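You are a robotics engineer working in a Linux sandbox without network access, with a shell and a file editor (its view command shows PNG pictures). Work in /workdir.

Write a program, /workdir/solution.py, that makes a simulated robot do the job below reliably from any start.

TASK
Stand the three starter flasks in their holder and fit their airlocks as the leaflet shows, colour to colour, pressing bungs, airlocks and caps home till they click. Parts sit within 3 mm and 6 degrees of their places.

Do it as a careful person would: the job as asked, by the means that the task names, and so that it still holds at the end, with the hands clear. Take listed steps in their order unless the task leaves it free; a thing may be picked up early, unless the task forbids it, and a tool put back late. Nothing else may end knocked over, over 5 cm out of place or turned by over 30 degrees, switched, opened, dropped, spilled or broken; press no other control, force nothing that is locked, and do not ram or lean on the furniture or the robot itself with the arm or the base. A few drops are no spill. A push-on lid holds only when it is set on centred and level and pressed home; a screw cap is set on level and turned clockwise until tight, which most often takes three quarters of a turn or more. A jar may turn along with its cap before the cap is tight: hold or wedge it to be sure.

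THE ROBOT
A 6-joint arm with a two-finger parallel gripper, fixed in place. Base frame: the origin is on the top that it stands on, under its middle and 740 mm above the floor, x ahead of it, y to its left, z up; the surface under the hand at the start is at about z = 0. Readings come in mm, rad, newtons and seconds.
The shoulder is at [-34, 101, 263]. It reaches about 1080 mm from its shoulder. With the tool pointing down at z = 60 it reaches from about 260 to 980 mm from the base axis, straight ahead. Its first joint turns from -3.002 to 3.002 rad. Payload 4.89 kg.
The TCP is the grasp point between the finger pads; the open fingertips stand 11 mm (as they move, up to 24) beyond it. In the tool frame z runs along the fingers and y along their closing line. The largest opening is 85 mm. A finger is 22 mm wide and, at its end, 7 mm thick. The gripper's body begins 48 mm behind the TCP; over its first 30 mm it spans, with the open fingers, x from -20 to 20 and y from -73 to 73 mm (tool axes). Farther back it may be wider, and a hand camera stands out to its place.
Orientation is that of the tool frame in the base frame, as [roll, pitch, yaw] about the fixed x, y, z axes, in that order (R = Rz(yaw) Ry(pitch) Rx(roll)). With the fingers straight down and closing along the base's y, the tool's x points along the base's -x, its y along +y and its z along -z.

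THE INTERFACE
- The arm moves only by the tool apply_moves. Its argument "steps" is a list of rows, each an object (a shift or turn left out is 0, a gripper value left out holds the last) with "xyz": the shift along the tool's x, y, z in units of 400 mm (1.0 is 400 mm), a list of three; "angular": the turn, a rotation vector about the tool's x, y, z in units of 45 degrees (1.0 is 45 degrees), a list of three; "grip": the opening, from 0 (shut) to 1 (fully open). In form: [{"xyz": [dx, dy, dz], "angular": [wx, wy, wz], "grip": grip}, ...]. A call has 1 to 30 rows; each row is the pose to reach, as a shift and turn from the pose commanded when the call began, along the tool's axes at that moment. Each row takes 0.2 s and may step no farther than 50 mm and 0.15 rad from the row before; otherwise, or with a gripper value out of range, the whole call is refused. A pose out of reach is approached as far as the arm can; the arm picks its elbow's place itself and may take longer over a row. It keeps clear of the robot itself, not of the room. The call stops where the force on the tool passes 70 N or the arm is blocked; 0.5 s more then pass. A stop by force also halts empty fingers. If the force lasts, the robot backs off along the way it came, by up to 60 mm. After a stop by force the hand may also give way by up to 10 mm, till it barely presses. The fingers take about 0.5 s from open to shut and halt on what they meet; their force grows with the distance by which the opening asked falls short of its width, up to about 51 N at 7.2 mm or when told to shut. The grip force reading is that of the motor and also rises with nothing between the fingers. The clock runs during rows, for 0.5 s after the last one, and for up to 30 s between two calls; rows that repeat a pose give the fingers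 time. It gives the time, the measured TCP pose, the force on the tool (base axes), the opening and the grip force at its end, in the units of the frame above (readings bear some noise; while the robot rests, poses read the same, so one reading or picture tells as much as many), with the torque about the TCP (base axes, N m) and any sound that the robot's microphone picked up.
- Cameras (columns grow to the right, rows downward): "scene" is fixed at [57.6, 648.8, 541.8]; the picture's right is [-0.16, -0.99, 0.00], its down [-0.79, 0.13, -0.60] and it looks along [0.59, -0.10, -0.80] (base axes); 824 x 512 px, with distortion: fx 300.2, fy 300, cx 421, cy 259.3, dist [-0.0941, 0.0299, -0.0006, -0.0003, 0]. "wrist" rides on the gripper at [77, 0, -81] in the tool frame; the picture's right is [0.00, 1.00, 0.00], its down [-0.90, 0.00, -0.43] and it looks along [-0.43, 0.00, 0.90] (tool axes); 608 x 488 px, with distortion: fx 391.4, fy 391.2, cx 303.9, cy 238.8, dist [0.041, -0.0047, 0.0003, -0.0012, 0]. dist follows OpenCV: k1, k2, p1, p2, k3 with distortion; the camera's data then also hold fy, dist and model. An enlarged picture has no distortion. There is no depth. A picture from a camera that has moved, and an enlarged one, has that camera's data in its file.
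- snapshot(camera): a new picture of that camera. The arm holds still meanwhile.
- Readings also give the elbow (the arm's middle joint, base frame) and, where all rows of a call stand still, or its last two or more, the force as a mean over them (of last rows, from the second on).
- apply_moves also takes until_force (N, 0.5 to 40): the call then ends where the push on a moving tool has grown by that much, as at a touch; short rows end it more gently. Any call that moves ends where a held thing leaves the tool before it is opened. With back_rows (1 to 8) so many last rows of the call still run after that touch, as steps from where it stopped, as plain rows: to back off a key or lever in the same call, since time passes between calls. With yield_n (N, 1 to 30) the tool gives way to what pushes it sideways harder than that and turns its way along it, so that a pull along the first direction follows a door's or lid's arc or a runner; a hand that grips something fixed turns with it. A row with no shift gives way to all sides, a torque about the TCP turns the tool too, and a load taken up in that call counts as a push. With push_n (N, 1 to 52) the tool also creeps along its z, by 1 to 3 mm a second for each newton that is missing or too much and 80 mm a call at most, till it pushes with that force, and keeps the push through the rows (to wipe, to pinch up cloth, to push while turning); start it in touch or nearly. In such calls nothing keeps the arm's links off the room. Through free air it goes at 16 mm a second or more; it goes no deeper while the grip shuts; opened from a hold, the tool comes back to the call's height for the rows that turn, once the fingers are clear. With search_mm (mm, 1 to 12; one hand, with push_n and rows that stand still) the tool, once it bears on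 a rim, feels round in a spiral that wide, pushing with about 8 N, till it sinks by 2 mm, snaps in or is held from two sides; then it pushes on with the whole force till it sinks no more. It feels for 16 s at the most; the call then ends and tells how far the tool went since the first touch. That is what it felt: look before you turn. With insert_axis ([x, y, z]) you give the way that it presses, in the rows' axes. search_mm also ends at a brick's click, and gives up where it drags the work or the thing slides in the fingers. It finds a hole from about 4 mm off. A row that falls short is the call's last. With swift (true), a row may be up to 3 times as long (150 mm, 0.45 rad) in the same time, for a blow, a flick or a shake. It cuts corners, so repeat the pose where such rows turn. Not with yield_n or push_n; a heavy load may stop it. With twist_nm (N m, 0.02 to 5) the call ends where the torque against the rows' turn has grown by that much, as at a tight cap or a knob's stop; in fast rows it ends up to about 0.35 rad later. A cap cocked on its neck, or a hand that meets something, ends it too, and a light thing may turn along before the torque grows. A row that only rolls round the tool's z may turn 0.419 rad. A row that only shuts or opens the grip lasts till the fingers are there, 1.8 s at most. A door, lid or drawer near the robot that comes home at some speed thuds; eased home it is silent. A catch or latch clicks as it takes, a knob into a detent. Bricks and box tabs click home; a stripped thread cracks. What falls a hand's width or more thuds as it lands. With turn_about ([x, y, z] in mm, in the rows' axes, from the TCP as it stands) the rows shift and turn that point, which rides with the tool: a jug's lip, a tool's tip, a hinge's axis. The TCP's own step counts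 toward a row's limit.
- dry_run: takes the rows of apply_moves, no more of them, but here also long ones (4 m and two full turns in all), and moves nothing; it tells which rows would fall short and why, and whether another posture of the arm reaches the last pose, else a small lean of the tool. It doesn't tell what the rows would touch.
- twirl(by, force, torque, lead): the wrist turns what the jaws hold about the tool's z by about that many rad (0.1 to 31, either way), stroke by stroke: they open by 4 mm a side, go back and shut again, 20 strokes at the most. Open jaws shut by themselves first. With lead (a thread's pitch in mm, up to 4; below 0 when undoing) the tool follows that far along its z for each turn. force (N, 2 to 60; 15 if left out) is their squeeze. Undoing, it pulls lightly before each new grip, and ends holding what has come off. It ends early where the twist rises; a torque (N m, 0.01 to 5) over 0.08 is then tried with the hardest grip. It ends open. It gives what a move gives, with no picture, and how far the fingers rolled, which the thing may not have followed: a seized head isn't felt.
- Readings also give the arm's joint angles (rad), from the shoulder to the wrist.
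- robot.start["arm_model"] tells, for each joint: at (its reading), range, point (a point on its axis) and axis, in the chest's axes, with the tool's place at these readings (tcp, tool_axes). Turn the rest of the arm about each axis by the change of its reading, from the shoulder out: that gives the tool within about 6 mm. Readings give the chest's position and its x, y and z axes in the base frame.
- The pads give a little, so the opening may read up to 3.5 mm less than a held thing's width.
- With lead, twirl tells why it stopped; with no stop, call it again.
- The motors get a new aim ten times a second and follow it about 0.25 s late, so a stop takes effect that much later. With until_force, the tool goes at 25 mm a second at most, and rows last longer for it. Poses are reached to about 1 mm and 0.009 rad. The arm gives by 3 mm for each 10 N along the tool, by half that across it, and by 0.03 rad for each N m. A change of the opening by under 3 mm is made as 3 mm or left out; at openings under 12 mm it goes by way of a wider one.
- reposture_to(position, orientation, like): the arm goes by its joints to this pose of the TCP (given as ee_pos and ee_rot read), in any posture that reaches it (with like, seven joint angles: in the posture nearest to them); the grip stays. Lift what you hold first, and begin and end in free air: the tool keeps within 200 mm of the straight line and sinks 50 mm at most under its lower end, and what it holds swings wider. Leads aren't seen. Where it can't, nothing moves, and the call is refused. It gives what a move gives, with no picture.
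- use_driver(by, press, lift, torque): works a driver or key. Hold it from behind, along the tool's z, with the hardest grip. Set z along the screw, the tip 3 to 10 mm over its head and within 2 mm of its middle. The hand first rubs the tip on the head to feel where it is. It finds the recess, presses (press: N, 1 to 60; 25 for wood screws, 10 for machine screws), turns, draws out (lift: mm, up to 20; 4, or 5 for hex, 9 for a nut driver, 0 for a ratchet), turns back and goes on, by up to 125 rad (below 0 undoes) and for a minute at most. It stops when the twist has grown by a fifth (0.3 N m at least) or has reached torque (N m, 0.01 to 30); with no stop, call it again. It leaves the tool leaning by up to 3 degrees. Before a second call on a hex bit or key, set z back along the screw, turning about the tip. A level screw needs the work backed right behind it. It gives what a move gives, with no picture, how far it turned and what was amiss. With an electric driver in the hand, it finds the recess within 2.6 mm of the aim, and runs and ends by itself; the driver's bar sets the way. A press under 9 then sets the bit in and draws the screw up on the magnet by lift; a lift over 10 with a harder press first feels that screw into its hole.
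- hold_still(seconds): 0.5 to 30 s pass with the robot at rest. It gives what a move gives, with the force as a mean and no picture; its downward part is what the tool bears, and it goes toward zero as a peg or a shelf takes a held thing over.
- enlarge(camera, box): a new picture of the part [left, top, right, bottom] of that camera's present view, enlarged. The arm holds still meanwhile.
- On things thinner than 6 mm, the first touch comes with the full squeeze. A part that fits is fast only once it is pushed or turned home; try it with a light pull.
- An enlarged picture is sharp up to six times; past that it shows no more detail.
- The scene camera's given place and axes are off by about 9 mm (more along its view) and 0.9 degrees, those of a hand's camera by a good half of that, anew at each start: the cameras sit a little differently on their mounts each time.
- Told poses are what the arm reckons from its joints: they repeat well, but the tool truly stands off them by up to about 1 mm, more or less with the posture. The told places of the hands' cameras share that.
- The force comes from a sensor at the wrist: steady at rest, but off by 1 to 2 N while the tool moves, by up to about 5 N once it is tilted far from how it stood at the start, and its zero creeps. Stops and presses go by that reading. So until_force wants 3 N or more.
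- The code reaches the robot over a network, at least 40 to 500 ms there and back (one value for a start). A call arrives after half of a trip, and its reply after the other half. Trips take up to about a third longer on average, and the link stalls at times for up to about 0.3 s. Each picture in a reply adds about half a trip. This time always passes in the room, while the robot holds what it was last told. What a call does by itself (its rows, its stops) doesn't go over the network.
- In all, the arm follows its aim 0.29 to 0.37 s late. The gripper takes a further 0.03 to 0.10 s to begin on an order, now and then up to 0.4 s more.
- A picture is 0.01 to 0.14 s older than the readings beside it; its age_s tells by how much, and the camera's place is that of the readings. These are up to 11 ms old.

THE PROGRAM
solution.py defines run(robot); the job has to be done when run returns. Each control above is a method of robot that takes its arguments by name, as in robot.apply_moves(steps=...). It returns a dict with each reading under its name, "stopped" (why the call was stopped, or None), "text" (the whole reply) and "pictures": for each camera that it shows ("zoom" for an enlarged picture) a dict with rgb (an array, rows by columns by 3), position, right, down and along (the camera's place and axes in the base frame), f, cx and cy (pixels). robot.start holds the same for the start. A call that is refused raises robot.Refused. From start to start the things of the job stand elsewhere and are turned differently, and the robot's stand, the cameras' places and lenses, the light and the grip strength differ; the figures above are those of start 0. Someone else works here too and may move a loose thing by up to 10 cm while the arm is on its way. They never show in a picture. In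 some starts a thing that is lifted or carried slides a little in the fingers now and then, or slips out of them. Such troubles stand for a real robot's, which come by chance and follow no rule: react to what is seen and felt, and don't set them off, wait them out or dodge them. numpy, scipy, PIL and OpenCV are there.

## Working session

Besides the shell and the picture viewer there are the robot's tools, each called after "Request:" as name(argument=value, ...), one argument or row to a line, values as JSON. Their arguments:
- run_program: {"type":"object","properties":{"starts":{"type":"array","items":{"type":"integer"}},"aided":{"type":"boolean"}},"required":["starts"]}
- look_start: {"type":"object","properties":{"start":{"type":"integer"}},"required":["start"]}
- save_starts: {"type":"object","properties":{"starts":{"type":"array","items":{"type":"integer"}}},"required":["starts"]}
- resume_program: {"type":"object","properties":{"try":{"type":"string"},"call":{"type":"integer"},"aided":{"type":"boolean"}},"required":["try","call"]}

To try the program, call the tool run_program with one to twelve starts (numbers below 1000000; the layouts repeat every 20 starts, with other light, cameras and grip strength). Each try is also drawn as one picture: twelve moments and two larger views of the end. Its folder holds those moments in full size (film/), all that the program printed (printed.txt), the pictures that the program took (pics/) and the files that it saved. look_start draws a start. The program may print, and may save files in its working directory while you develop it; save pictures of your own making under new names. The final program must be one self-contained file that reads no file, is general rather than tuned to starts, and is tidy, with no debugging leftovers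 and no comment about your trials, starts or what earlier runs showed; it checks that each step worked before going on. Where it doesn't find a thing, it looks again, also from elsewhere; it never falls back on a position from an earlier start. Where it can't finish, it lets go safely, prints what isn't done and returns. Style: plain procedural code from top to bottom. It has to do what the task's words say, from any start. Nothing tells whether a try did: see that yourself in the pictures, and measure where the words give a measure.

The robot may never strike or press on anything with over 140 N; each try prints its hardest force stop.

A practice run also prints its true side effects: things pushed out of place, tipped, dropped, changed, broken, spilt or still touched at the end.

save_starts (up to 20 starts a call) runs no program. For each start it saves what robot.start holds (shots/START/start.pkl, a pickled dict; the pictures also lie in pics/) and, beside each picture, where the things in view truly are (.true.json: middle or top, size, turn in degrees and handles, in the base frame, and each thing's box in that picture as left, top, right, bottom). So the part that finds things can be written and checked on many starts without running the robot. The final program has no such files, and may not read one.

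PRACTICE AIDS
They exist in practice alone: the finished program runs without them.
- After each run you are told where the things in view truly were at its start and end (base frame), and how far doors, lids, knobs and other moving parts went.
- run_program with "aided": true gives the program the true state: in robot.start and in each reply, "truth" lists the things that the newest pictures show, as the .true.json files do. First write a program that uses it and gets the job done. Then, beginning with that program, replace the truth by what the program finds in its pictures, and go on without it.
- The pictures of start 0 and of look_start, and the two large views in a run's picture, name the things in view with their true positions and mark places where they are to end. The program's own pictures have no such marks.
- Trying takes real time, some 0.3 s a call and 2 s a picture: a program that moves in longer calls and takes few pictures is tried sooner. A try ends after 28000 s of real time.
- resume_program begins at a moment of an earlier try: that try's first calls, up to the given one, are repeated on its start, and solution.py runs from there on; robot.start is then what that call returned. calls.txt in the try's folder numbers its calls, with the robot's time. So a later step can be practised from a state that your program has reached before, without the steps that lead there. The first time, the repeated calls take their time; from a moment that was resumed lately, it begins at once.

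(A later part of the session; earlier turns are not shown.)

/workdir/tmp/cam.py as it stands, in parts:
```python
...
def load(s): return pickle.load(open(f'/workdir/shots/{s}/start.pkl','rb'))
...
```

View /workdir/tmp/a.png

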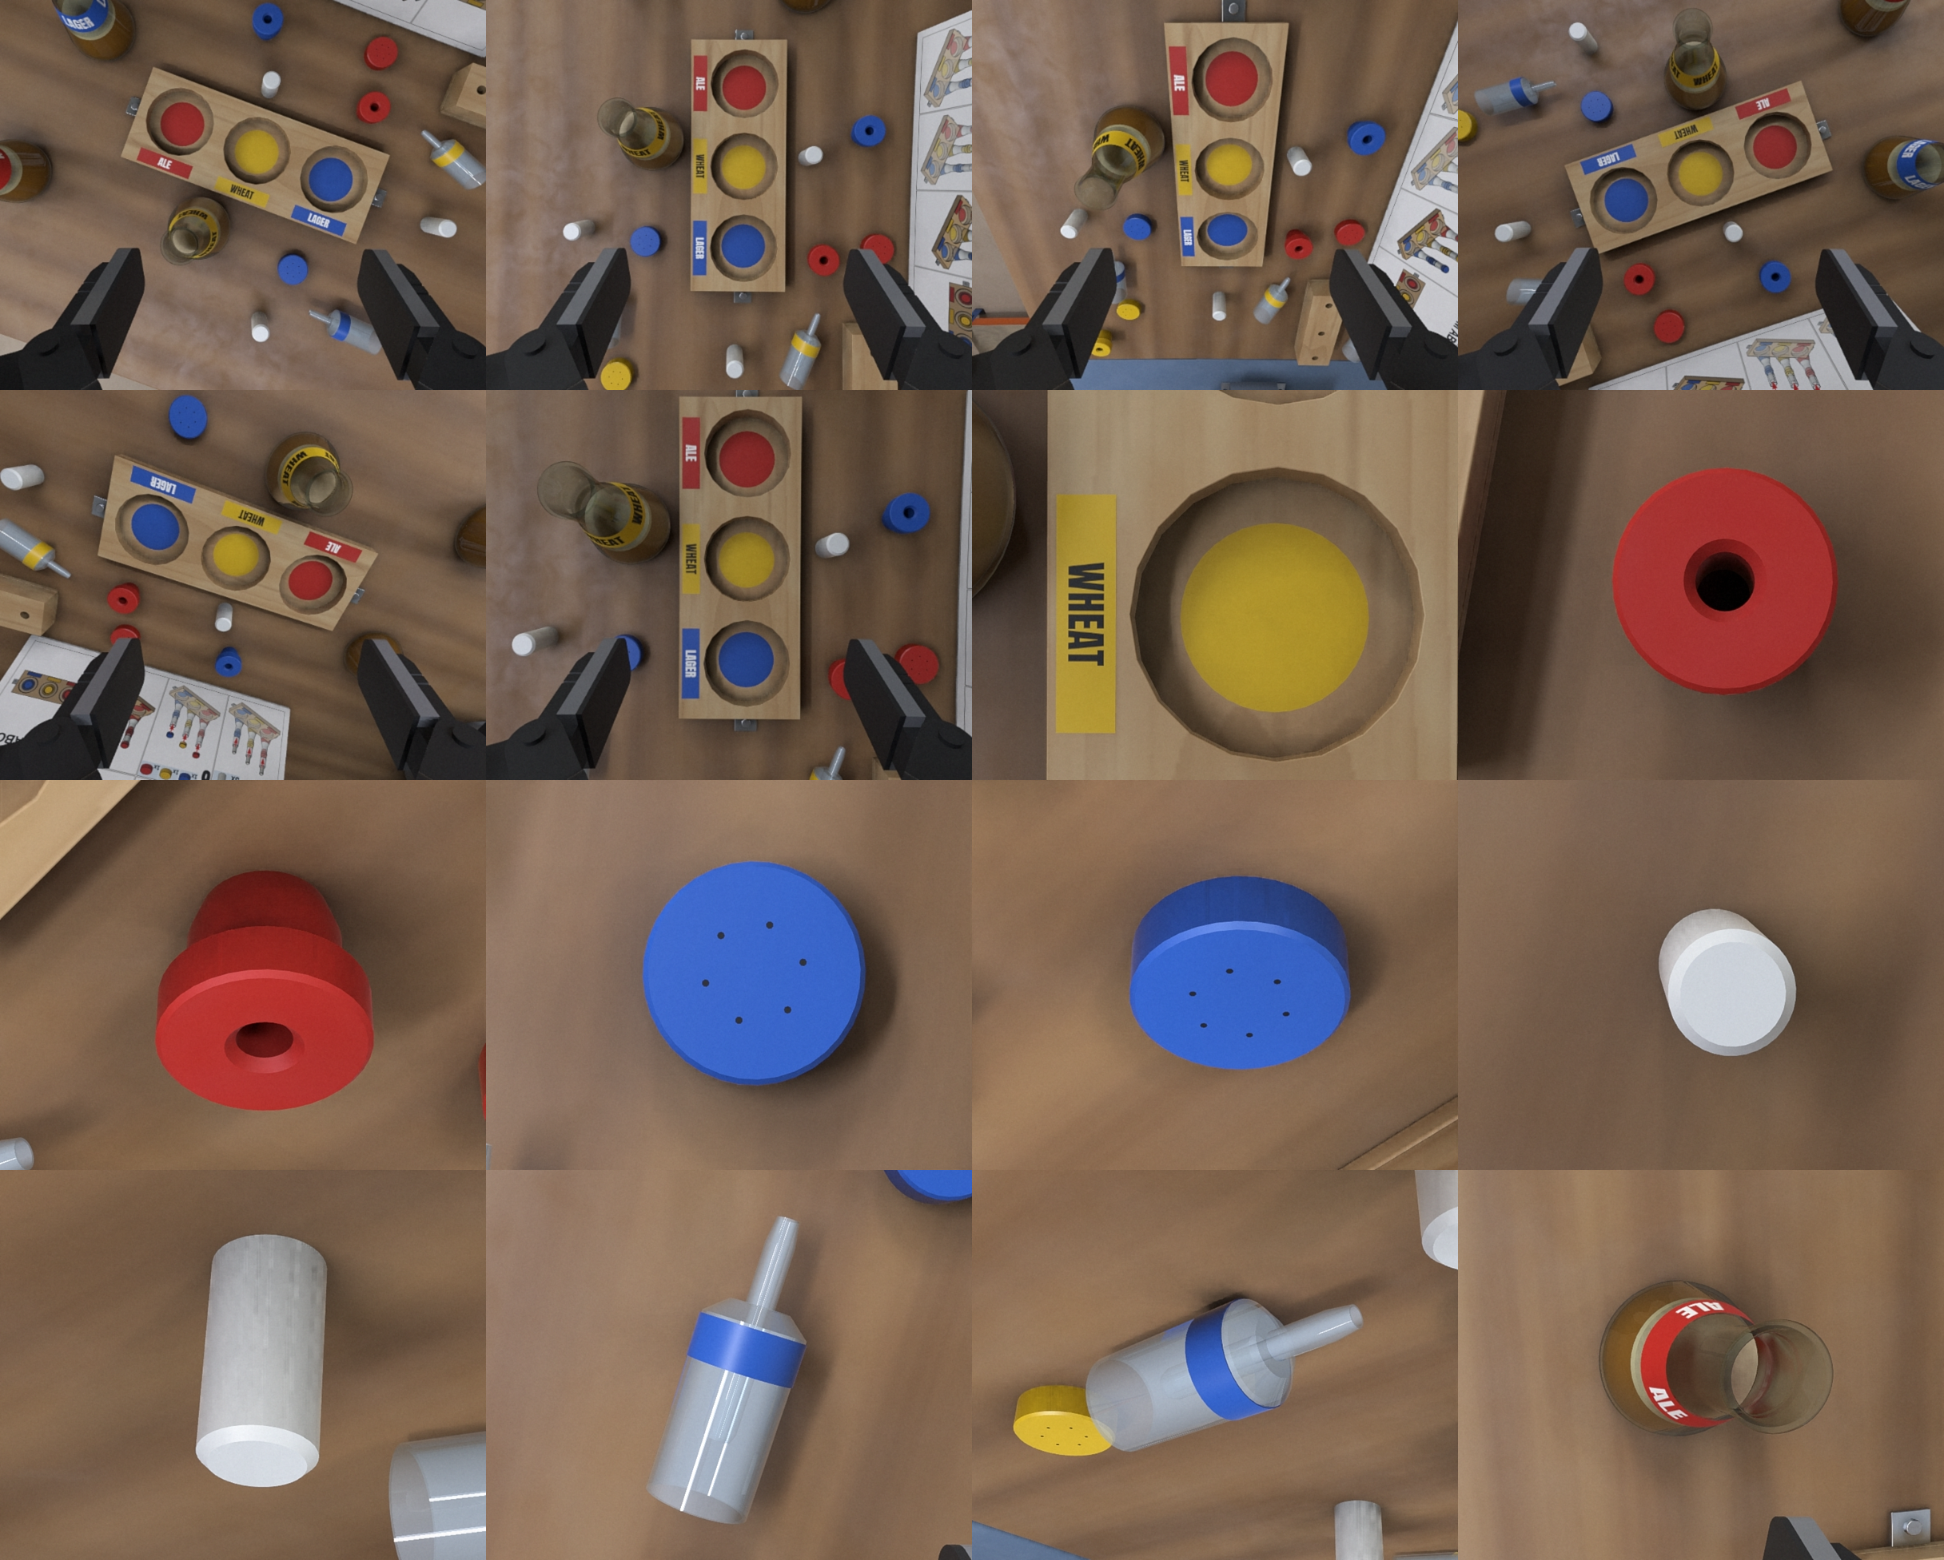

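View /workdir/tmp/b.png

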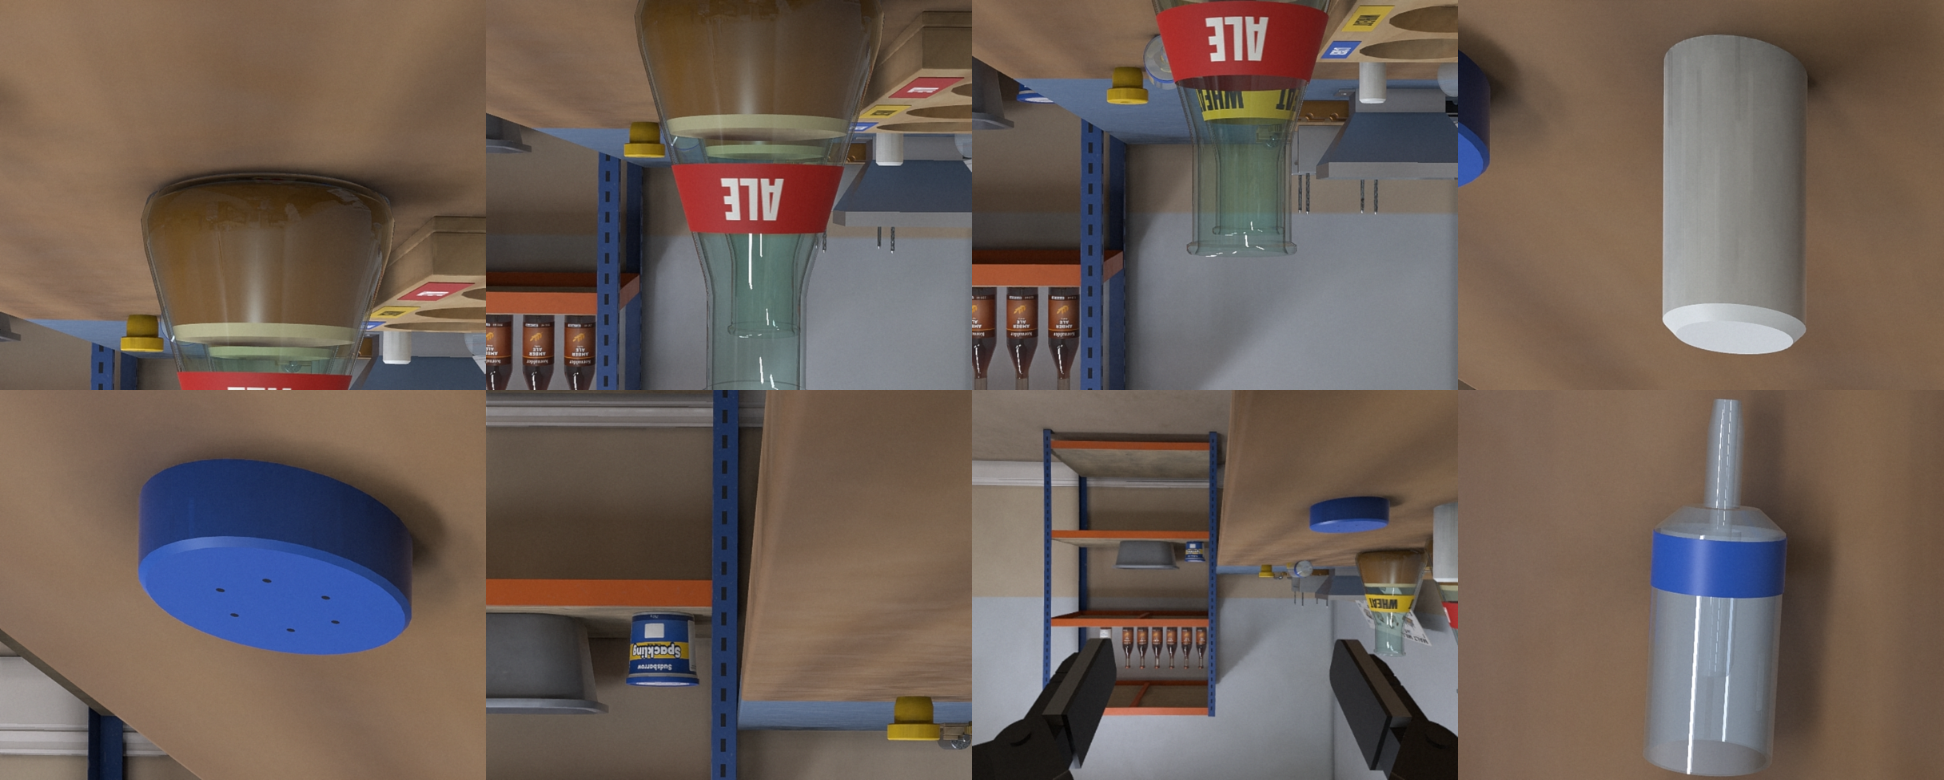

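```bash
cd /workdir; cat > dev/p1_geometry.py <<'EOF'
"""Stand three flasks in their holder, then fit bungs, airlocks, bells and caps, colour to colour.

Lengths are in mm, angles in rad, forces in N. A thing is a dict with its kind, its colour and its
pose: "o" is the middle of its lower end and "R" its axes, of which z runs up through it.
"""
import types

import cv2
import numpy as np
from scipy.sparse.csgraph import dijkstra
from scipy.spatial.transform import Rotation

S = types.SimpleNamespace()  # what is known of the robot and the bench
UP = np.array([0.0, 0.0, 1.0])
COLOURS = ("red", "yellow", "blue")


class Trouble(Exception):
    """A step did not work."""


# ---------------------------------------------------------------- shapes of the things

# Each part is a stack of cones: (lower height, its radius, upper height, its radius, how it looks).
CONES = {
    "flask": [(0, 35, 10, 42.5, "glass"), (10, 42.5, 59, 30.5, "glass"), (59, 30.5, 79, 25, "colour"),
              (79, 25, 103, 17, "glass"), (103, 17, 140, 19, "glass")],
    "bung": [(0, 12, 10, 14.5, "colour"), (10, 14.5, 21, 15, "colour"), (21, 19.3, 31, 19.3, "colour"),
             (31, 19.3, 32, 18.3, "colour")],
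    "airlock": [(0, 3.5, 8, 4.75, "grey"), (8, 4.75, 28.5, 4.75, "grey"), (28.5, 4.75, 34.5, 17, "grey"),
                (35.5, 17.2, 48.5, 17.2, "colour"), (48.5, 17, 94, 17, "grey")],
    "bell": [(0, 10.75, 40, 10.75, "grey"), (40, 10.75, 42, 8.75, "grey")],
    "cap": [(0, 20.5, 10.5, 20.5, "colour"), (10.5, 20.5, 12, 19, "colour")],
}
# The outline that the hand keeps clear of: (heights, radii).
OUTLINE = {
    "flask": ((0, 8, 14, 103, 140), (36, 42.5, 42.5, 19, 19)),
    "bung": ((0, 18, 32), (14, 19.3, 19.3)),
    "airlock": ((0, 25, 33, 94), (4.5, 5, 17, 17)),
    "bell": ((0, 42), (10.75, 10.75)),
    "cap": ((0, 12), (20.5, 20.5)),
}
PITCH, POCKET_FLOOR, HOLDER_TOP = 106.8, 6.0, 22.0
STAND_SIZE = np.array([184.0, 56.0, 36.0])
LEAFLET_WIDTH, LEAFLET_LENGTH, LEAFLET_LEAN = 420.0, 297.0, 0.47
# The holder's x runs from red to blue and its y toward the wall. The arm stays short of the wall
# and above the gear that stands at both ends of the bench: boxes as (low corner, high corner).
WALL = 430.0
BENCH_GEAR = [((420, -20, 0), (640, 440, 110)), ((640, -20, 0), (1300, 440, 260)),
              ((-1100, -360, 0), (-600, 0, 250))]
WORK_AREA = ((-470.0, -350.0), (520.0, 420.0))


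def unit(v):
    return v / np.linalg.norm(v, axis=-1, keepdims=True)


def turn(rotation_vector):
    return Rotation.from_rotvec(rotation_vector).as_matrix()


def turn_vector(R):
    return Rotation.from_matrix(R).as_rotvec()


def angle_between(a, b):
    return np.arccos(np.clip(np.sum(unit(a) * unit(b), -1), -1, 1))


def align(a, b):
    """The smallest turn that takes direction a to direction b."""
    normal = np.cross(a, b)
    if np.linalg.norm(normal) < 1e-9:
        normal = np.cross(a, [0.6, 0.48, 0.64])
    return turn(unit(normal) * angle_between(a, b))


def level(yaw):
    return np.array([np.cos(yaw), np.sin(yaw), 0.0])


def new_thing(kind, colour, o, R):
    return {"kind": kind, "colour": colour, "o": np.array(o, float), "R": R, "state": "loose"}


def name_of(thing):
    return f"{thing['colour']} {thing['kind']}"


def axis_of(thing):
    return thing["R"][:, 2]


def length_of(thing):
    return OUTLINE[thing["kind"]][0][-1]


def on_axis(thing, height):
    return thing["o"] + height * axis_of(thing)


def middle_of(thing):
    return on_axis(thing, length_of(thing) / 2)


def to_world(thing, points):
    return thing["o"] + np.asarray(points, float) @ thing["R"].T


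def to_local(thing, points):
    return (points - thing["o"]) @ thing["R"]


def circle(radius, height, count):
    a = np.arange(count) * 2 * np.pi / count
    return np.stack([radius * np.cos(a), radius * np.sin(a), np.full(count, float(height))], 1)


def pocket_x(colour):
    return (COLOURS.index(colour) - 1) * PITCH


def box_distance(points, low, high):
    d = np.maximum(np.asarray(low) - points, points - np.asarray(high))
    return np.linalg.norm(np.maximum(d, 0), axis=-1) + np.minimum(d.max(-1), 0)


def distance_to(thing, points):
    """About how far the points lie outside a thing."""
    p = to_local(thing, points)
    if thing["kind"] == "holder":
        block = box_distance(p, (-163, -69, -20), (163, 55, HOLDER_TOP))
        brackets = box_distance(p, (-185, -20, -20), (185, 20, 12))
        across = np.hypot(p[..., 0] - PITCH * np.clip(np.round(p[..., 0] / PITCH), -1, 1), p[..., 1])
        return np.maximum(np.minimum(block, brackets), np.minimum(41 - across, p[..., 2] - POCKET_FLOOR))
    if thing["kind"] == "stand":
        return box_distance(p, STAND_SIZE * (-0.5, -0.5, -1), STAND_SIZE * (0.5, 0.5, 1))
    if thing["kind"] == "leaflet":
        block = box_distance(p, (-LEAFLET_WIDTH / 2 - 4, -6, -20), (LEAFLET_WIDTH / 2 + 4, 200, 270))
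        return np.maximum(block, p[..., 2] * np.sin(LEAFLET_LEAN) - p[..., 1] * np.cos(LEAFLET_LEAN) - 6)
    heights, radii = OUTLINE[thing["kind"]]
    out = np.hypot(p[..., 0], p[..., 1]) - np.interp(p[..., 2], heights, radii)
    beyond = np.maximum(-p[..., 2], p[..., 2] - heights[-1])
    return np.hypot(np.maximum(out, 0), np.maximum(beyond, 0)) + np.minimum(np.maximum(out, beyond), 0)


def skin(thing):
    """Points on a part's surface, in its own axes."""
    heights, radii = OUTLINE[thing["kind"]]
    levels = np.union1d(heights, np.arange(0, heights[-1], 24))
    return np.vstack([circle(np.interp(h, heights, radii), h, 12) for h in levels])


# ---------------------------------------------------------------- the arm

SHOULDER = np.array([60.0, 0.0, 263.0])
UPPER_ARM, FOREARM, SIDE_OFFSET, WRIST_OFFSET, TOOL_LENGTH = 425.0, 392.0, 134.0, 100.0, 242.0
JOINT_LOW = np.array([-2.9, -1.6, 0.16, -1.1, 0.35, -2.98])
JOINT_HIGH = np.array([2.9, 1.9, 2.8, 4.7, 2.79, 2.98])
# Balls that cover the links: (along the upper arm, along the forearm, sideways, along the wrist, radius).
ARM_BALLS = np.array(
    [(x, 0, 138, 0, 56) for x in range(85, 426, 68)]
    + [(425, 0, n, 0, 58) for n in (50, 95)]
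    + [(425, x, 7, 0, 46) for x in range(0, 393, 49)]
    + [(425, 392, n, 0, 44) for n in (50, 95)]
    + [(425, 392, 134, u, 44) for u in (20, 60, 100)], float)
CAMERA_PLACE = np.array([77.0, 0.0, -81.0])
CAMERA_AXES = np.array([[0, 1, 0], [-0.9025, 0, -0.4307], [-0.4307, 0, 0.9025]])


def arm_axes(q):
    """For rows of joint angles: the directions of the links, the TCP and the tool's axes."""
    base, shoulder, elbow, pitch, swing, roll = (q[:, i:i + 1] for i in range(6))
    ahead = np.hstack([np.cos(base), np.sin(base), 0 * base])
    side = np.cross(UP, ahead)
    upper = np.sin(shoulder) * ahead + np.cos(shoulder) * UP
    fore = np.sin(shoulder + elbow) * ahead + np.cos(shoulder + elbow) * UP
    wrist = np.cos(shoulder + elbow - pitch) * ahead - np.sin(shoulder + elbow - pitch) * UP
    z = np.cos(swing) * side + np.sin(swing) * np.cross(side, wrist)
    x = -wrist * np.cos(roll) - np.cross(z, wrist) * np.sin(roll)
    p = SHOULDER + UPPER_ARM * upper + FOREARM * fore + SIDE_OFFSET * side + WRIST_OFFSET * wrist + TOOL_LENGTH * z
    return np.stack([upper, fore, side, wrist], 1), p, np.stack([x, np.cross(z, x), z], -1)


def joints_for(p, R):
    """Joint angles for rows of tool poses, with the elbow up; NaN where a pose is out of reach."""
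    x, z = R[..., 0], R[..., 2]
    w = p - TOOL_LENGTH * z - SHOULDER
    with np.errstate(invalid="ignore"):
        base = np.arctan2(w[..., 1], w[..., 0]) - np.arcsin(SIDE_OFFSET / np.hypot(w[..., 0], w[..., 1]))
        ahead = np.stack([np.cos(base), np.sin(base), 0 * base], -1)
        dip = np.arctan2(-np.sum(z * ahead, -1), -z[..., 2])
        wrist = np.cos(dip)[..., None] * ahead - np.sin(dip)[..., None] * UP
        out, up = np.sum((w - WRIST_OFFSET * wrist) * ahead, -1), (w - WRIST_OFFSET * wrist)[..., 2]
        elbow = np.arccos((out ** 2 + up ** 2 - UPPER_ARM ** 2 - FOREARM ** 2) / (2 * UPPER_ARM * FOREARM))
        shoulder = np.arctan2(out, up) - np.arctan2(FOREARM * np.sin(elbow), UPPER_ARM + FOREARM * np.cos(elbow))
        swing = np.arccos(np.sum(z * np.cross(UP, ahead), -1))
    roll = np.arctan2(np.sum(np.cross(x, wrist) * z, -1), -np.sum(wrist * x, -1))
    q = np.stack([base, shoulder, elbow, shoulder + elbow - dip, swing, roll], -1)
    centre = (JOINT_LOW + JOINT_HIGH) / 2
    return (q - centre + np.pi) % (2 * np.pi) - np.pi + centre


def in_range(q):
    return np.all((q >= JOINT_LOW) & (q <= JOINT_HIGH), -1)


def fingertip(opening):
    """How far the fingertips stand beyond the TCP."""
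    return np.interp(opening, (0, 20, 30, 41, 60, 85), (23.7, 24, 23.3, 22.2, 18.6, 11))


def hand_balls(opening):
    """Balls that cover the hand, as (x, y, z, radius) in the tool's axes; the 24 of the fingers come first."""
    y, z = opening / 2, fingertip(opening)
    fingers = [(x * (11 - r), side * (y + r), z - back, r) for side in (-1, 1) for x in (-1, 0, 1)
               for back, r in ((3, 3.2), (9, 5.6), (19, 6.8), (31, 7))]
    links = [(x, side * (y + out), z - back, r) for side in (-1, 1) for x in (-7, 7)
             for out, back, r in ((11, 42, 11), (19, 54, 13))]
    knuckles = [(x, side * 44, depth, 19) for side in (-1, 1) for x in (-4, 4) for depth in (-62, -92)]
    body = [(0, 0, -72, 26), (0, 0, -105, 41), (0, 0, -140, 43), (0, 0, -175, 44), (0, 0, -215, 44),
            (82, 0, -92, 28), (50, 0, -110, 24), (-36, 0, -88, 22), (-36, 0, -104, 22)]
    return np.array(fingers + links + knuckles + body, float)


def clearance(q, opening, held=None, ignore=()):
    """For rows of joint angles: how far the fingers and what they hold stay from all else, and the rest of the arm."""
    links, p, R = arm_axes(q)
    hand = hand_balls(opening)
    fine = 24
    if held is not None:
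        points = to_world(held, skin(held))
        hand = np.vstack([np.c_[points, np.zeros(len(points))], hand])
        fine += len(points)
    hand_points = p[:, None] + hand[:, :3] @ R.transpose(0, 2, 1)
    arm_points = SHOULDER + ARM_BALLS[:, :4] @ links
    points = np.concatenate([hand_points, arm_points], 1)
    radii = np.r_[hand[:, 3], ARM_BALLS[:, 4]]

    bench = to_local(S.holder, points)
    d = np.minimum(points[..., 2], WALL - bench[..., 1])
    for low, high in BENCH_GEAR:
        d = np.minimum(d, box_distance(bench, low, high))
    d = np.minimum(d, box_distance(points, (-135, -215, -20), (155, 147, 102)))  # the robot's foot and mast
    d = np.minimum(d, np.hypot(points[..., 0] + 90, points[..., 1] + 170) - 35)
    low = points[..., 2] - radii < 330
    for thing in [S.holder] + S.fixtures + S.parts:
        if thing["state"] != "held" and not any(thing is other for other in ignore):
            d[low] = np.minimum(d[low], distance_to(thing, points[low]))
    d -= radii

    own = np.r_[:fine:5, fine:len(hand)]
    gaps = np.linalg.norm(hand_points[:, own, None] - arm_points[:, None, :16], axis=-1)
    gaps = (gaps - hand[own, 3, None] - ARM_BALLS[:16, 4]).min((1, 2))
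    pedestal = (np.hypot(hand_points[..., 0] - SHOULDER[0], hand_points[..., 1]) - 75 - hand[:, 3]).min(1)
    return d[:, :fine].min(1), np.minimum.reduce([d[:, fine:].min(1), gaps - 6, pedestal])
EOF
cat > dev/p2_motion.py <<'EOF'


# ---------------------------------------------------------------- moving

ROW_MM, ROW_RAD = 47.0, 0.14
JOINT_LEVER = np.array([800.0, 700.0, 520.0, 330.0, 330.0, 260.0])
TRAVEL_MARGIN = 18.0


def note(reply):
    """Keep a reply's readings."""
    S.reply = reply
    S.p = np.array(reply["ee_pos"], float)
    S.R = Rotation.from_euler("xyz", reply["ee_rot"]).as_matrix()
    S.force = np.array(reply["wrist_force"], float)
    S.width = reply["grip_width"]
    S.clicked = S.clicked or any(sound in str(reply.get("heard")) for sound in ("snap", "click"))
    if S.held is not None:
        S.held["o"], S.held["R"] = S.p + S.R @ S.grasp["o"], S.R @ S.grasp["R"]


def send(poses, **options):
    """Take the tool through the poses; False if it was stopped or fell short."""
    for first in range(0, len(poses), 30):
        batch = poses[first:first + 30]
        rows = [{"xyz": (S.aim_R.T @ (p - S.aim_p) / 400).tolist(),
                 "angular": (turn_vector(S.aim_R.T @ R) / (np.pi / 4)).tolist(),
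                 "grip": S.opening / 85} for p, R in batch]
        note(S.robot.apply_moves(steps=rows, **options))
        S.aim_p, S.aim_R = batch[-1]
        if S.reply["stopped"] or "out of reach" in S.reply["text"]:
            S.aim_p, S.aim_R = S.p, S.R
            return False
    return True


def straight(p0, R0, p1, R1, step):
    """Poses along a straight line, without its first."""
    twist = turn_vector(R1 @ R0.T)
    count = int(max(1, np.ceil(np.linalg.norm(p1 - p0) / step), np.ceil(np.linalg.norm(twist) / ROW_RAD)))
    return [(p0 + s * (p1 - p0), turn(s * twist) @ R0) for s in np.arange(1, count + 1) / count]


def slide(p, R=None, step=25.0, **options):
    """Take the tool's aim straight to a pose."""
    return send(straight(S.aim_p, S.aim_R, p, S.aim_R if R is None else R, step), **options)


def steer(p, R, **options):
    """Take the tool itself straight to a pose, allowing for how far it now stands off its aim."""
    return slide(p + S.aim_p - S.p, R @ S.R.T @ S.aim_R, **options)


def set_opening(opening):
    S.opening = float(np.clip(opening, 0, 85))
    send([(S.aim_p, S.aim_R)])


def travel_clearance(q):
    """Clearance in free travel; a held flask has to stay upright."""
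    fingers, rest = clearance(q, max(S.width, S.opening), S.grasp)
    if S.held is None:
        return np.minimum(fingers, rest + 4)
    axis = arm_axes(q)[2] @ axis_of(S.grasp)
    lean = np.inf if S.held["kind"] != "flask" else 200 * (S.flask_lean + 0.1 - angle_between(axis, UP))
    return np.minimum(np.minimum(fingers, rest + 4), lean)


def way_stations(ends, spread, count):
    """Postures to travel by: above and inside both ends, or else scattered between them."""
    if count:
        share = S.random.uniform(-0.1, 1.1, (count, 1))
        q = ends[0] + share * (ends[1] - ends[0]) + spread * S.random.normal(size=(count, 6))
        _, p, R = arm_axes(np.clip(q, JOINT_LOW, JOINT_HIGH))
        p[:, 2] = S.random.uniform(min(arm_axes(ends)[1][:, 2]), 480, count)
        if S.held is not None and S.held["kind"] == "flask":
            R = np.array([align(r @ axis_of(S.grasp), UP) @ r for r in R])
    else:
        _, p, R = arm_axes(ends)
        moves = [(up, inward) for up in (0, 35, 80, 140, 220) for inward in (0, 110, 240) if up or inward]
        p = np.vstack([p + up * UP - inward * unit((p - SHOULDER) * (1, 1, 0)) for up, inward in moves])
        R = np.vstack([R] * len(moves))
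    q = joints_for(p, R)
    q = q[in_range(q)]
    return q[travel_clearance(q) >= TRAVEL_MARGIN] if len(q) else q


def find_route(start, goal):
    """Postures that lead clear of everything from start to goal, or None."""
    nodes = ends = np.array([start, goal])
    at_ends = np.minimum(travel_clearance(ends) - 1, TRAVEL_MARGIN)
    checked = {}

    def is_free(a, b):
        q = np.linspace(nodes[a], nodes[b], int(np.linalg.norm((nodes[a] - nodes[b]) * JOINT_LEVER) / 20) + 3)
        from_ends = np.linalg.norm((q[:, None] - ends) * JOINT_LEVER, axis=-1)
        return np.all(travel_clearance(q) >= np.minimum((at_ends + 0.1 * from_ends).min(1), TRAVEL_MARGIN))

    for spread, count in ((0, 0), (0.25, 60), (0.5, 120), (0.9, 200)):
        nodes = np.vstack([nodes, way_stations(ends, spread, count)])
        cost = np.linalg.norm((nodes[:, None] - nodes) * JOINT_LEVER, axis=-1) + 60
        for (a, b), free in checked.items():
            if not free:
                cost[a, b] = cost[b, a] = 0
        for _ in range(150):
            before = dijkstra(cost, indices=0, return_predecessors=True)[1]
            if before[1] < 0:
                break
            path = [1]
            while path[0] != 0:
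                path.insert(0, before[path[0]])
            for a, b in zip(path, path[1:]):
                if (a, b) not in checked:
                    checked[a, b] = is_free(a, b)
                if not checked[a, b]:
                    cost[a, b] = cost[b, a] = 0
                    break
            else:
                return nodes[path]
    return None


def travel(p, R):
    """Take the tool to a pose in free air, round whatever is in the way."""
    route = find_route(joints_for(S.aim_p, S.aim_R), joints_for(p, R))
    if route is None:
        raise Trouble("no free way for the arm")
    poses = []
    for a, b in zip(route, route[1:]):
        _, points, axes = arm_axes(np.linspace(a, b, 41))
        shifts = np.linalg.norm(np.diff(points, axis=0), axis=1) / ROW_MM
        turns = np.linalg.norm(turn_vector(axes[1:] @ axes[:-1].transpose(0, 2, 1)), axis=1) / ROW_RAD
        effort = np.r_[0, np.cumsum(np.maximum(shifts, turns) + 1e-6)]
        shares = np.interp(np.linspace(0, effort[-1], int(effort[-1] * 1.02) + 2)[1:], effort, np.linspace(0, 1, 41))
        _, points, axes = arm_axes(a + shares[:, None] * (b - a))
        poses += list(zip(points, axes)) + [(points[-1], axes[-1])]
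    if not send(poses[:-1]):
        raise Trouble(f"the arm was stopped on its way ({S.reply['stopped'] or 'out of reach'})")
    if np.linalg.norm(S.p - S.aim_p) > 5 or np.linalg.norm(turn_vector(S.R @ S.aim_R.T)) > 0.03:
        S.aim_p, S.aim_R = S.p, S.R


def viewpoint(target, distance, away_from=()):
    """A tool pose that shows the target to the hand's camera, from steeply above and not from the given directions."""
    tilts, bearings, rolls = np.meshgrid(np.radians([4, 14, 24, 34, 44, 54]), np.arange(12) * np.pi / 6,
                                         np.arange(12) * np.pi / 6)
    tilts, bearings, rolls = tilts.ravel(), bearings.ravel(), rolls.ravel()
    outward = np.stack([np.sin(tilts) * np.cos(bearings), np.sin(tilts) * np.sin(bearings), np.cos(tilts)], 1)
    right = unit(np.cross(outward, np.stack([np.cos(rolls), np.sin(rolls), 0 * rolls], 1)))
    R = np.stack([right, np.cross(-outward, right), -outward], -1) @ turn([-0.1, 0, 0]) @ CAMERA_AXES
    p = target + distance * outward - R @ CAMERA_PLACE
    q = joints_for(p, R)
    cost = np.linalg.norm((q - joints_for(S.aim_p, S.aim_R)) * JOINT_LEVER, axis=1) + 900 * tilts
    for direction in away_from:
        cost += 3000 * np.maximum(0.55 - angle_between(outward, direction), 0)
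    order = [i for i in np.argsort(cost) if in_range(q[i])]
    for i in order[:300]:
        sight = target + np.arange(70, distance, 15)[:, None] * outward[i]
        blocked = any(distance_to(thing, sight).min() < 12 < distance_to(thing, target)
                      for thing in S.fixtures + S.parts if thing["state"] != "held")
        if not blocked and travel_clearance(q[i:i + 1])[0] > TRAVEL_MARGIN + 10:
            return p[i], R[i]
    raise Trouble("no place to look from")
EOF
python3 - <<'EOF'
import sys; sys.path.insert(0,'tmp')
exec(open('dev/p1_geometry.py').read()); exec(open('dev/p2_motion.py').read())
from cam import load
import pickle
np.set_printoptions(precision=3,suppress=True,linewidth=200)
H=pickle.load(open('tmp/holders.pkl','rb'))
for s in range(20):
    d=load(s); q=np.delete(d['joint angles'],2); R=Rotation.from_euler('xyz',d['ee_rot']).as_matrix()
    _,p,RR=arm_axes(q[None]); qq=joints_for(np.array(d['ee_pos']),R)
    S.holder=new_thing('holder',None,np.r_[H[s][0],0],turn(UP*H[s][1])); S.fixtures=[];S.parts=[]
    print(s,q,p[0]-d['ee_pos'],np.abs(qq-q).max().round(4),np.round(np.degrees(H[s][1]),1),to_local(S.holder,SHOULDER).round(),to_local(S.holder,p[0]).round(),np.array(clearance(q[None],85)).ravel().round())
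EOF
```

```text
0 [0.752 0.188 1.634 1.822 1.569 0.754] [ 0.111 -0.179 -0.128] 0.0003 90.0 [-492.  128.  263.] [ -12. -189.  341.] [327. 103.]
1 [-0.157 -0.225  2.243  2.019  1.571 -0.159] [0.203 0.091 0.369] 0.0009 180.0 [ 697. -249.  263.] [ 322. -326.  266.] [255. 102.]
2 [-0.012 -0.199  2.145  1.946  1.569 -0.01 ] [-0.002 -0.343  0.06 ] 0.001 -1.0 [-377.  140.  263.] [  3. 277. 294.] [97. 79.]
3 [0.97  0.246 1.801 2.046 1.571 0.972] [ 0.45  -0.135 -0.591] 0.0009 90.0 [-492.  129.  263.] [ 39. -72. 253.] [220. 102.]
4 [-1.203 -0.063  2.056  1.991  1.571 -1.204] [-0.076  0.107 -0.273] 0.0024 174.0 [ 678. -129.  263.] [363. 193. 284.] [169. 102.]
5 [1.778 0.    1.946 1.944 1.571 1.778] [ 0.008 -0.142 -0.353] 0.0008 90.0 [-547.   83.  263.] [-120.  309.  302.] [110.  11.]
6 [1.475 0.009 2.033 2.042 1.571 1.475] [ 0.003  0.041 -0.069] 0.0006 90.0 [-540.   88.  263.] [-76. 178. 268.] [241.  93.]
7 [1.696 0.159 1.869 2.025 1.569 1.695] [-0.006  0.357 -0.204] 0.0021 90.0 [-551.   81.  263.] [-53. 279. 267.] [140.  41.]
8 [1.227 0.01  1.976 1.986 1.571 1.227] [-0.371  0.003  0.255] 0.0014 90.0 [-543.  180.  263.] [-62. 150. 288.] [269.  64.]
9 [-0.888  0.208  1.745  1.955  1.571 -0.888] [-0.01  -0.401  0.337] 0.0012 180.0 [ 785. -273.  263.] [333.  70. 291.] [187. 102.]
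10 [0.258 0.131 1.943 2.073 1.571 0.26 ] [ 1.1   -0.545  0.023] 0.0028 89.5 [-545.   74.  263.] [-284. -372.  253.] [242. 102.]
11 [ 1.607 -0.093  2.269  2.176  1.571  1.609] [ 0.477  0.008 -0.057] 0.0011 90.0 [-533.  183.  263.] [-156.  330.  221.] [ 89. -10.]
12 [-0.677 -0.274  2.173  1.897  1.569 -0.675] [-0.413 -0.078 -0.312] 0.0013 -90.0 [-348. -200.  263.] [-230.  161.  304.] [258. 103.]
13 [ 0.098 -0.447  2.149  1.702  1.571  0.096] [-0.25   0.142 -0.142] 0.0006 0.0 [-435.  189.  263.] [-144.  352.  353.] [21.  3.]
14 [ 1.052 -0.103  2.136  2.035  1.571  1.054] [0.304 0.131 0.447] 0.0007 90.5 [-538.   77.  263.] [-118.  -13.  269.] [236.  85.]
15 [ 0.871 -0.079  1.934  1.855  1.571  0.871] [-0.22   0.153  0.26 ] 0.0012 90.0 [-541.  187.  263.] [-116.    4.  335.] [302.  60.]
16 [0.672 0.325 1.688 2.012 1.571 0.674] [-0.06  -0.318 -0.598] 0.0006 90.0 [-533.  140.  263.] [ -61. -238.  256.] [245. 102.]
17 [0.393 0.127 1.773 1.901 1.569 0.394] [ 0.013 -0.051  0.348] 0.0013 90.0 [-552.   80.  263.] [-227. -354.  316.] [305. 102.]
18 [1.189 0.08  1.922 2.002 1.571 1.189] [-0.207 -0.398  0.399] 0.0015 90.0 [-489.   92.  263.] [ 15.  34. 281.] [248. 102.]
19 [0.911 0.14  1.848 1.988 1.571 0.911] [-0.02   0.135  0.201] 0.0012 90.8 [-536.  135.  263.] [-48. -83. 283.] [250. 102.]
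```

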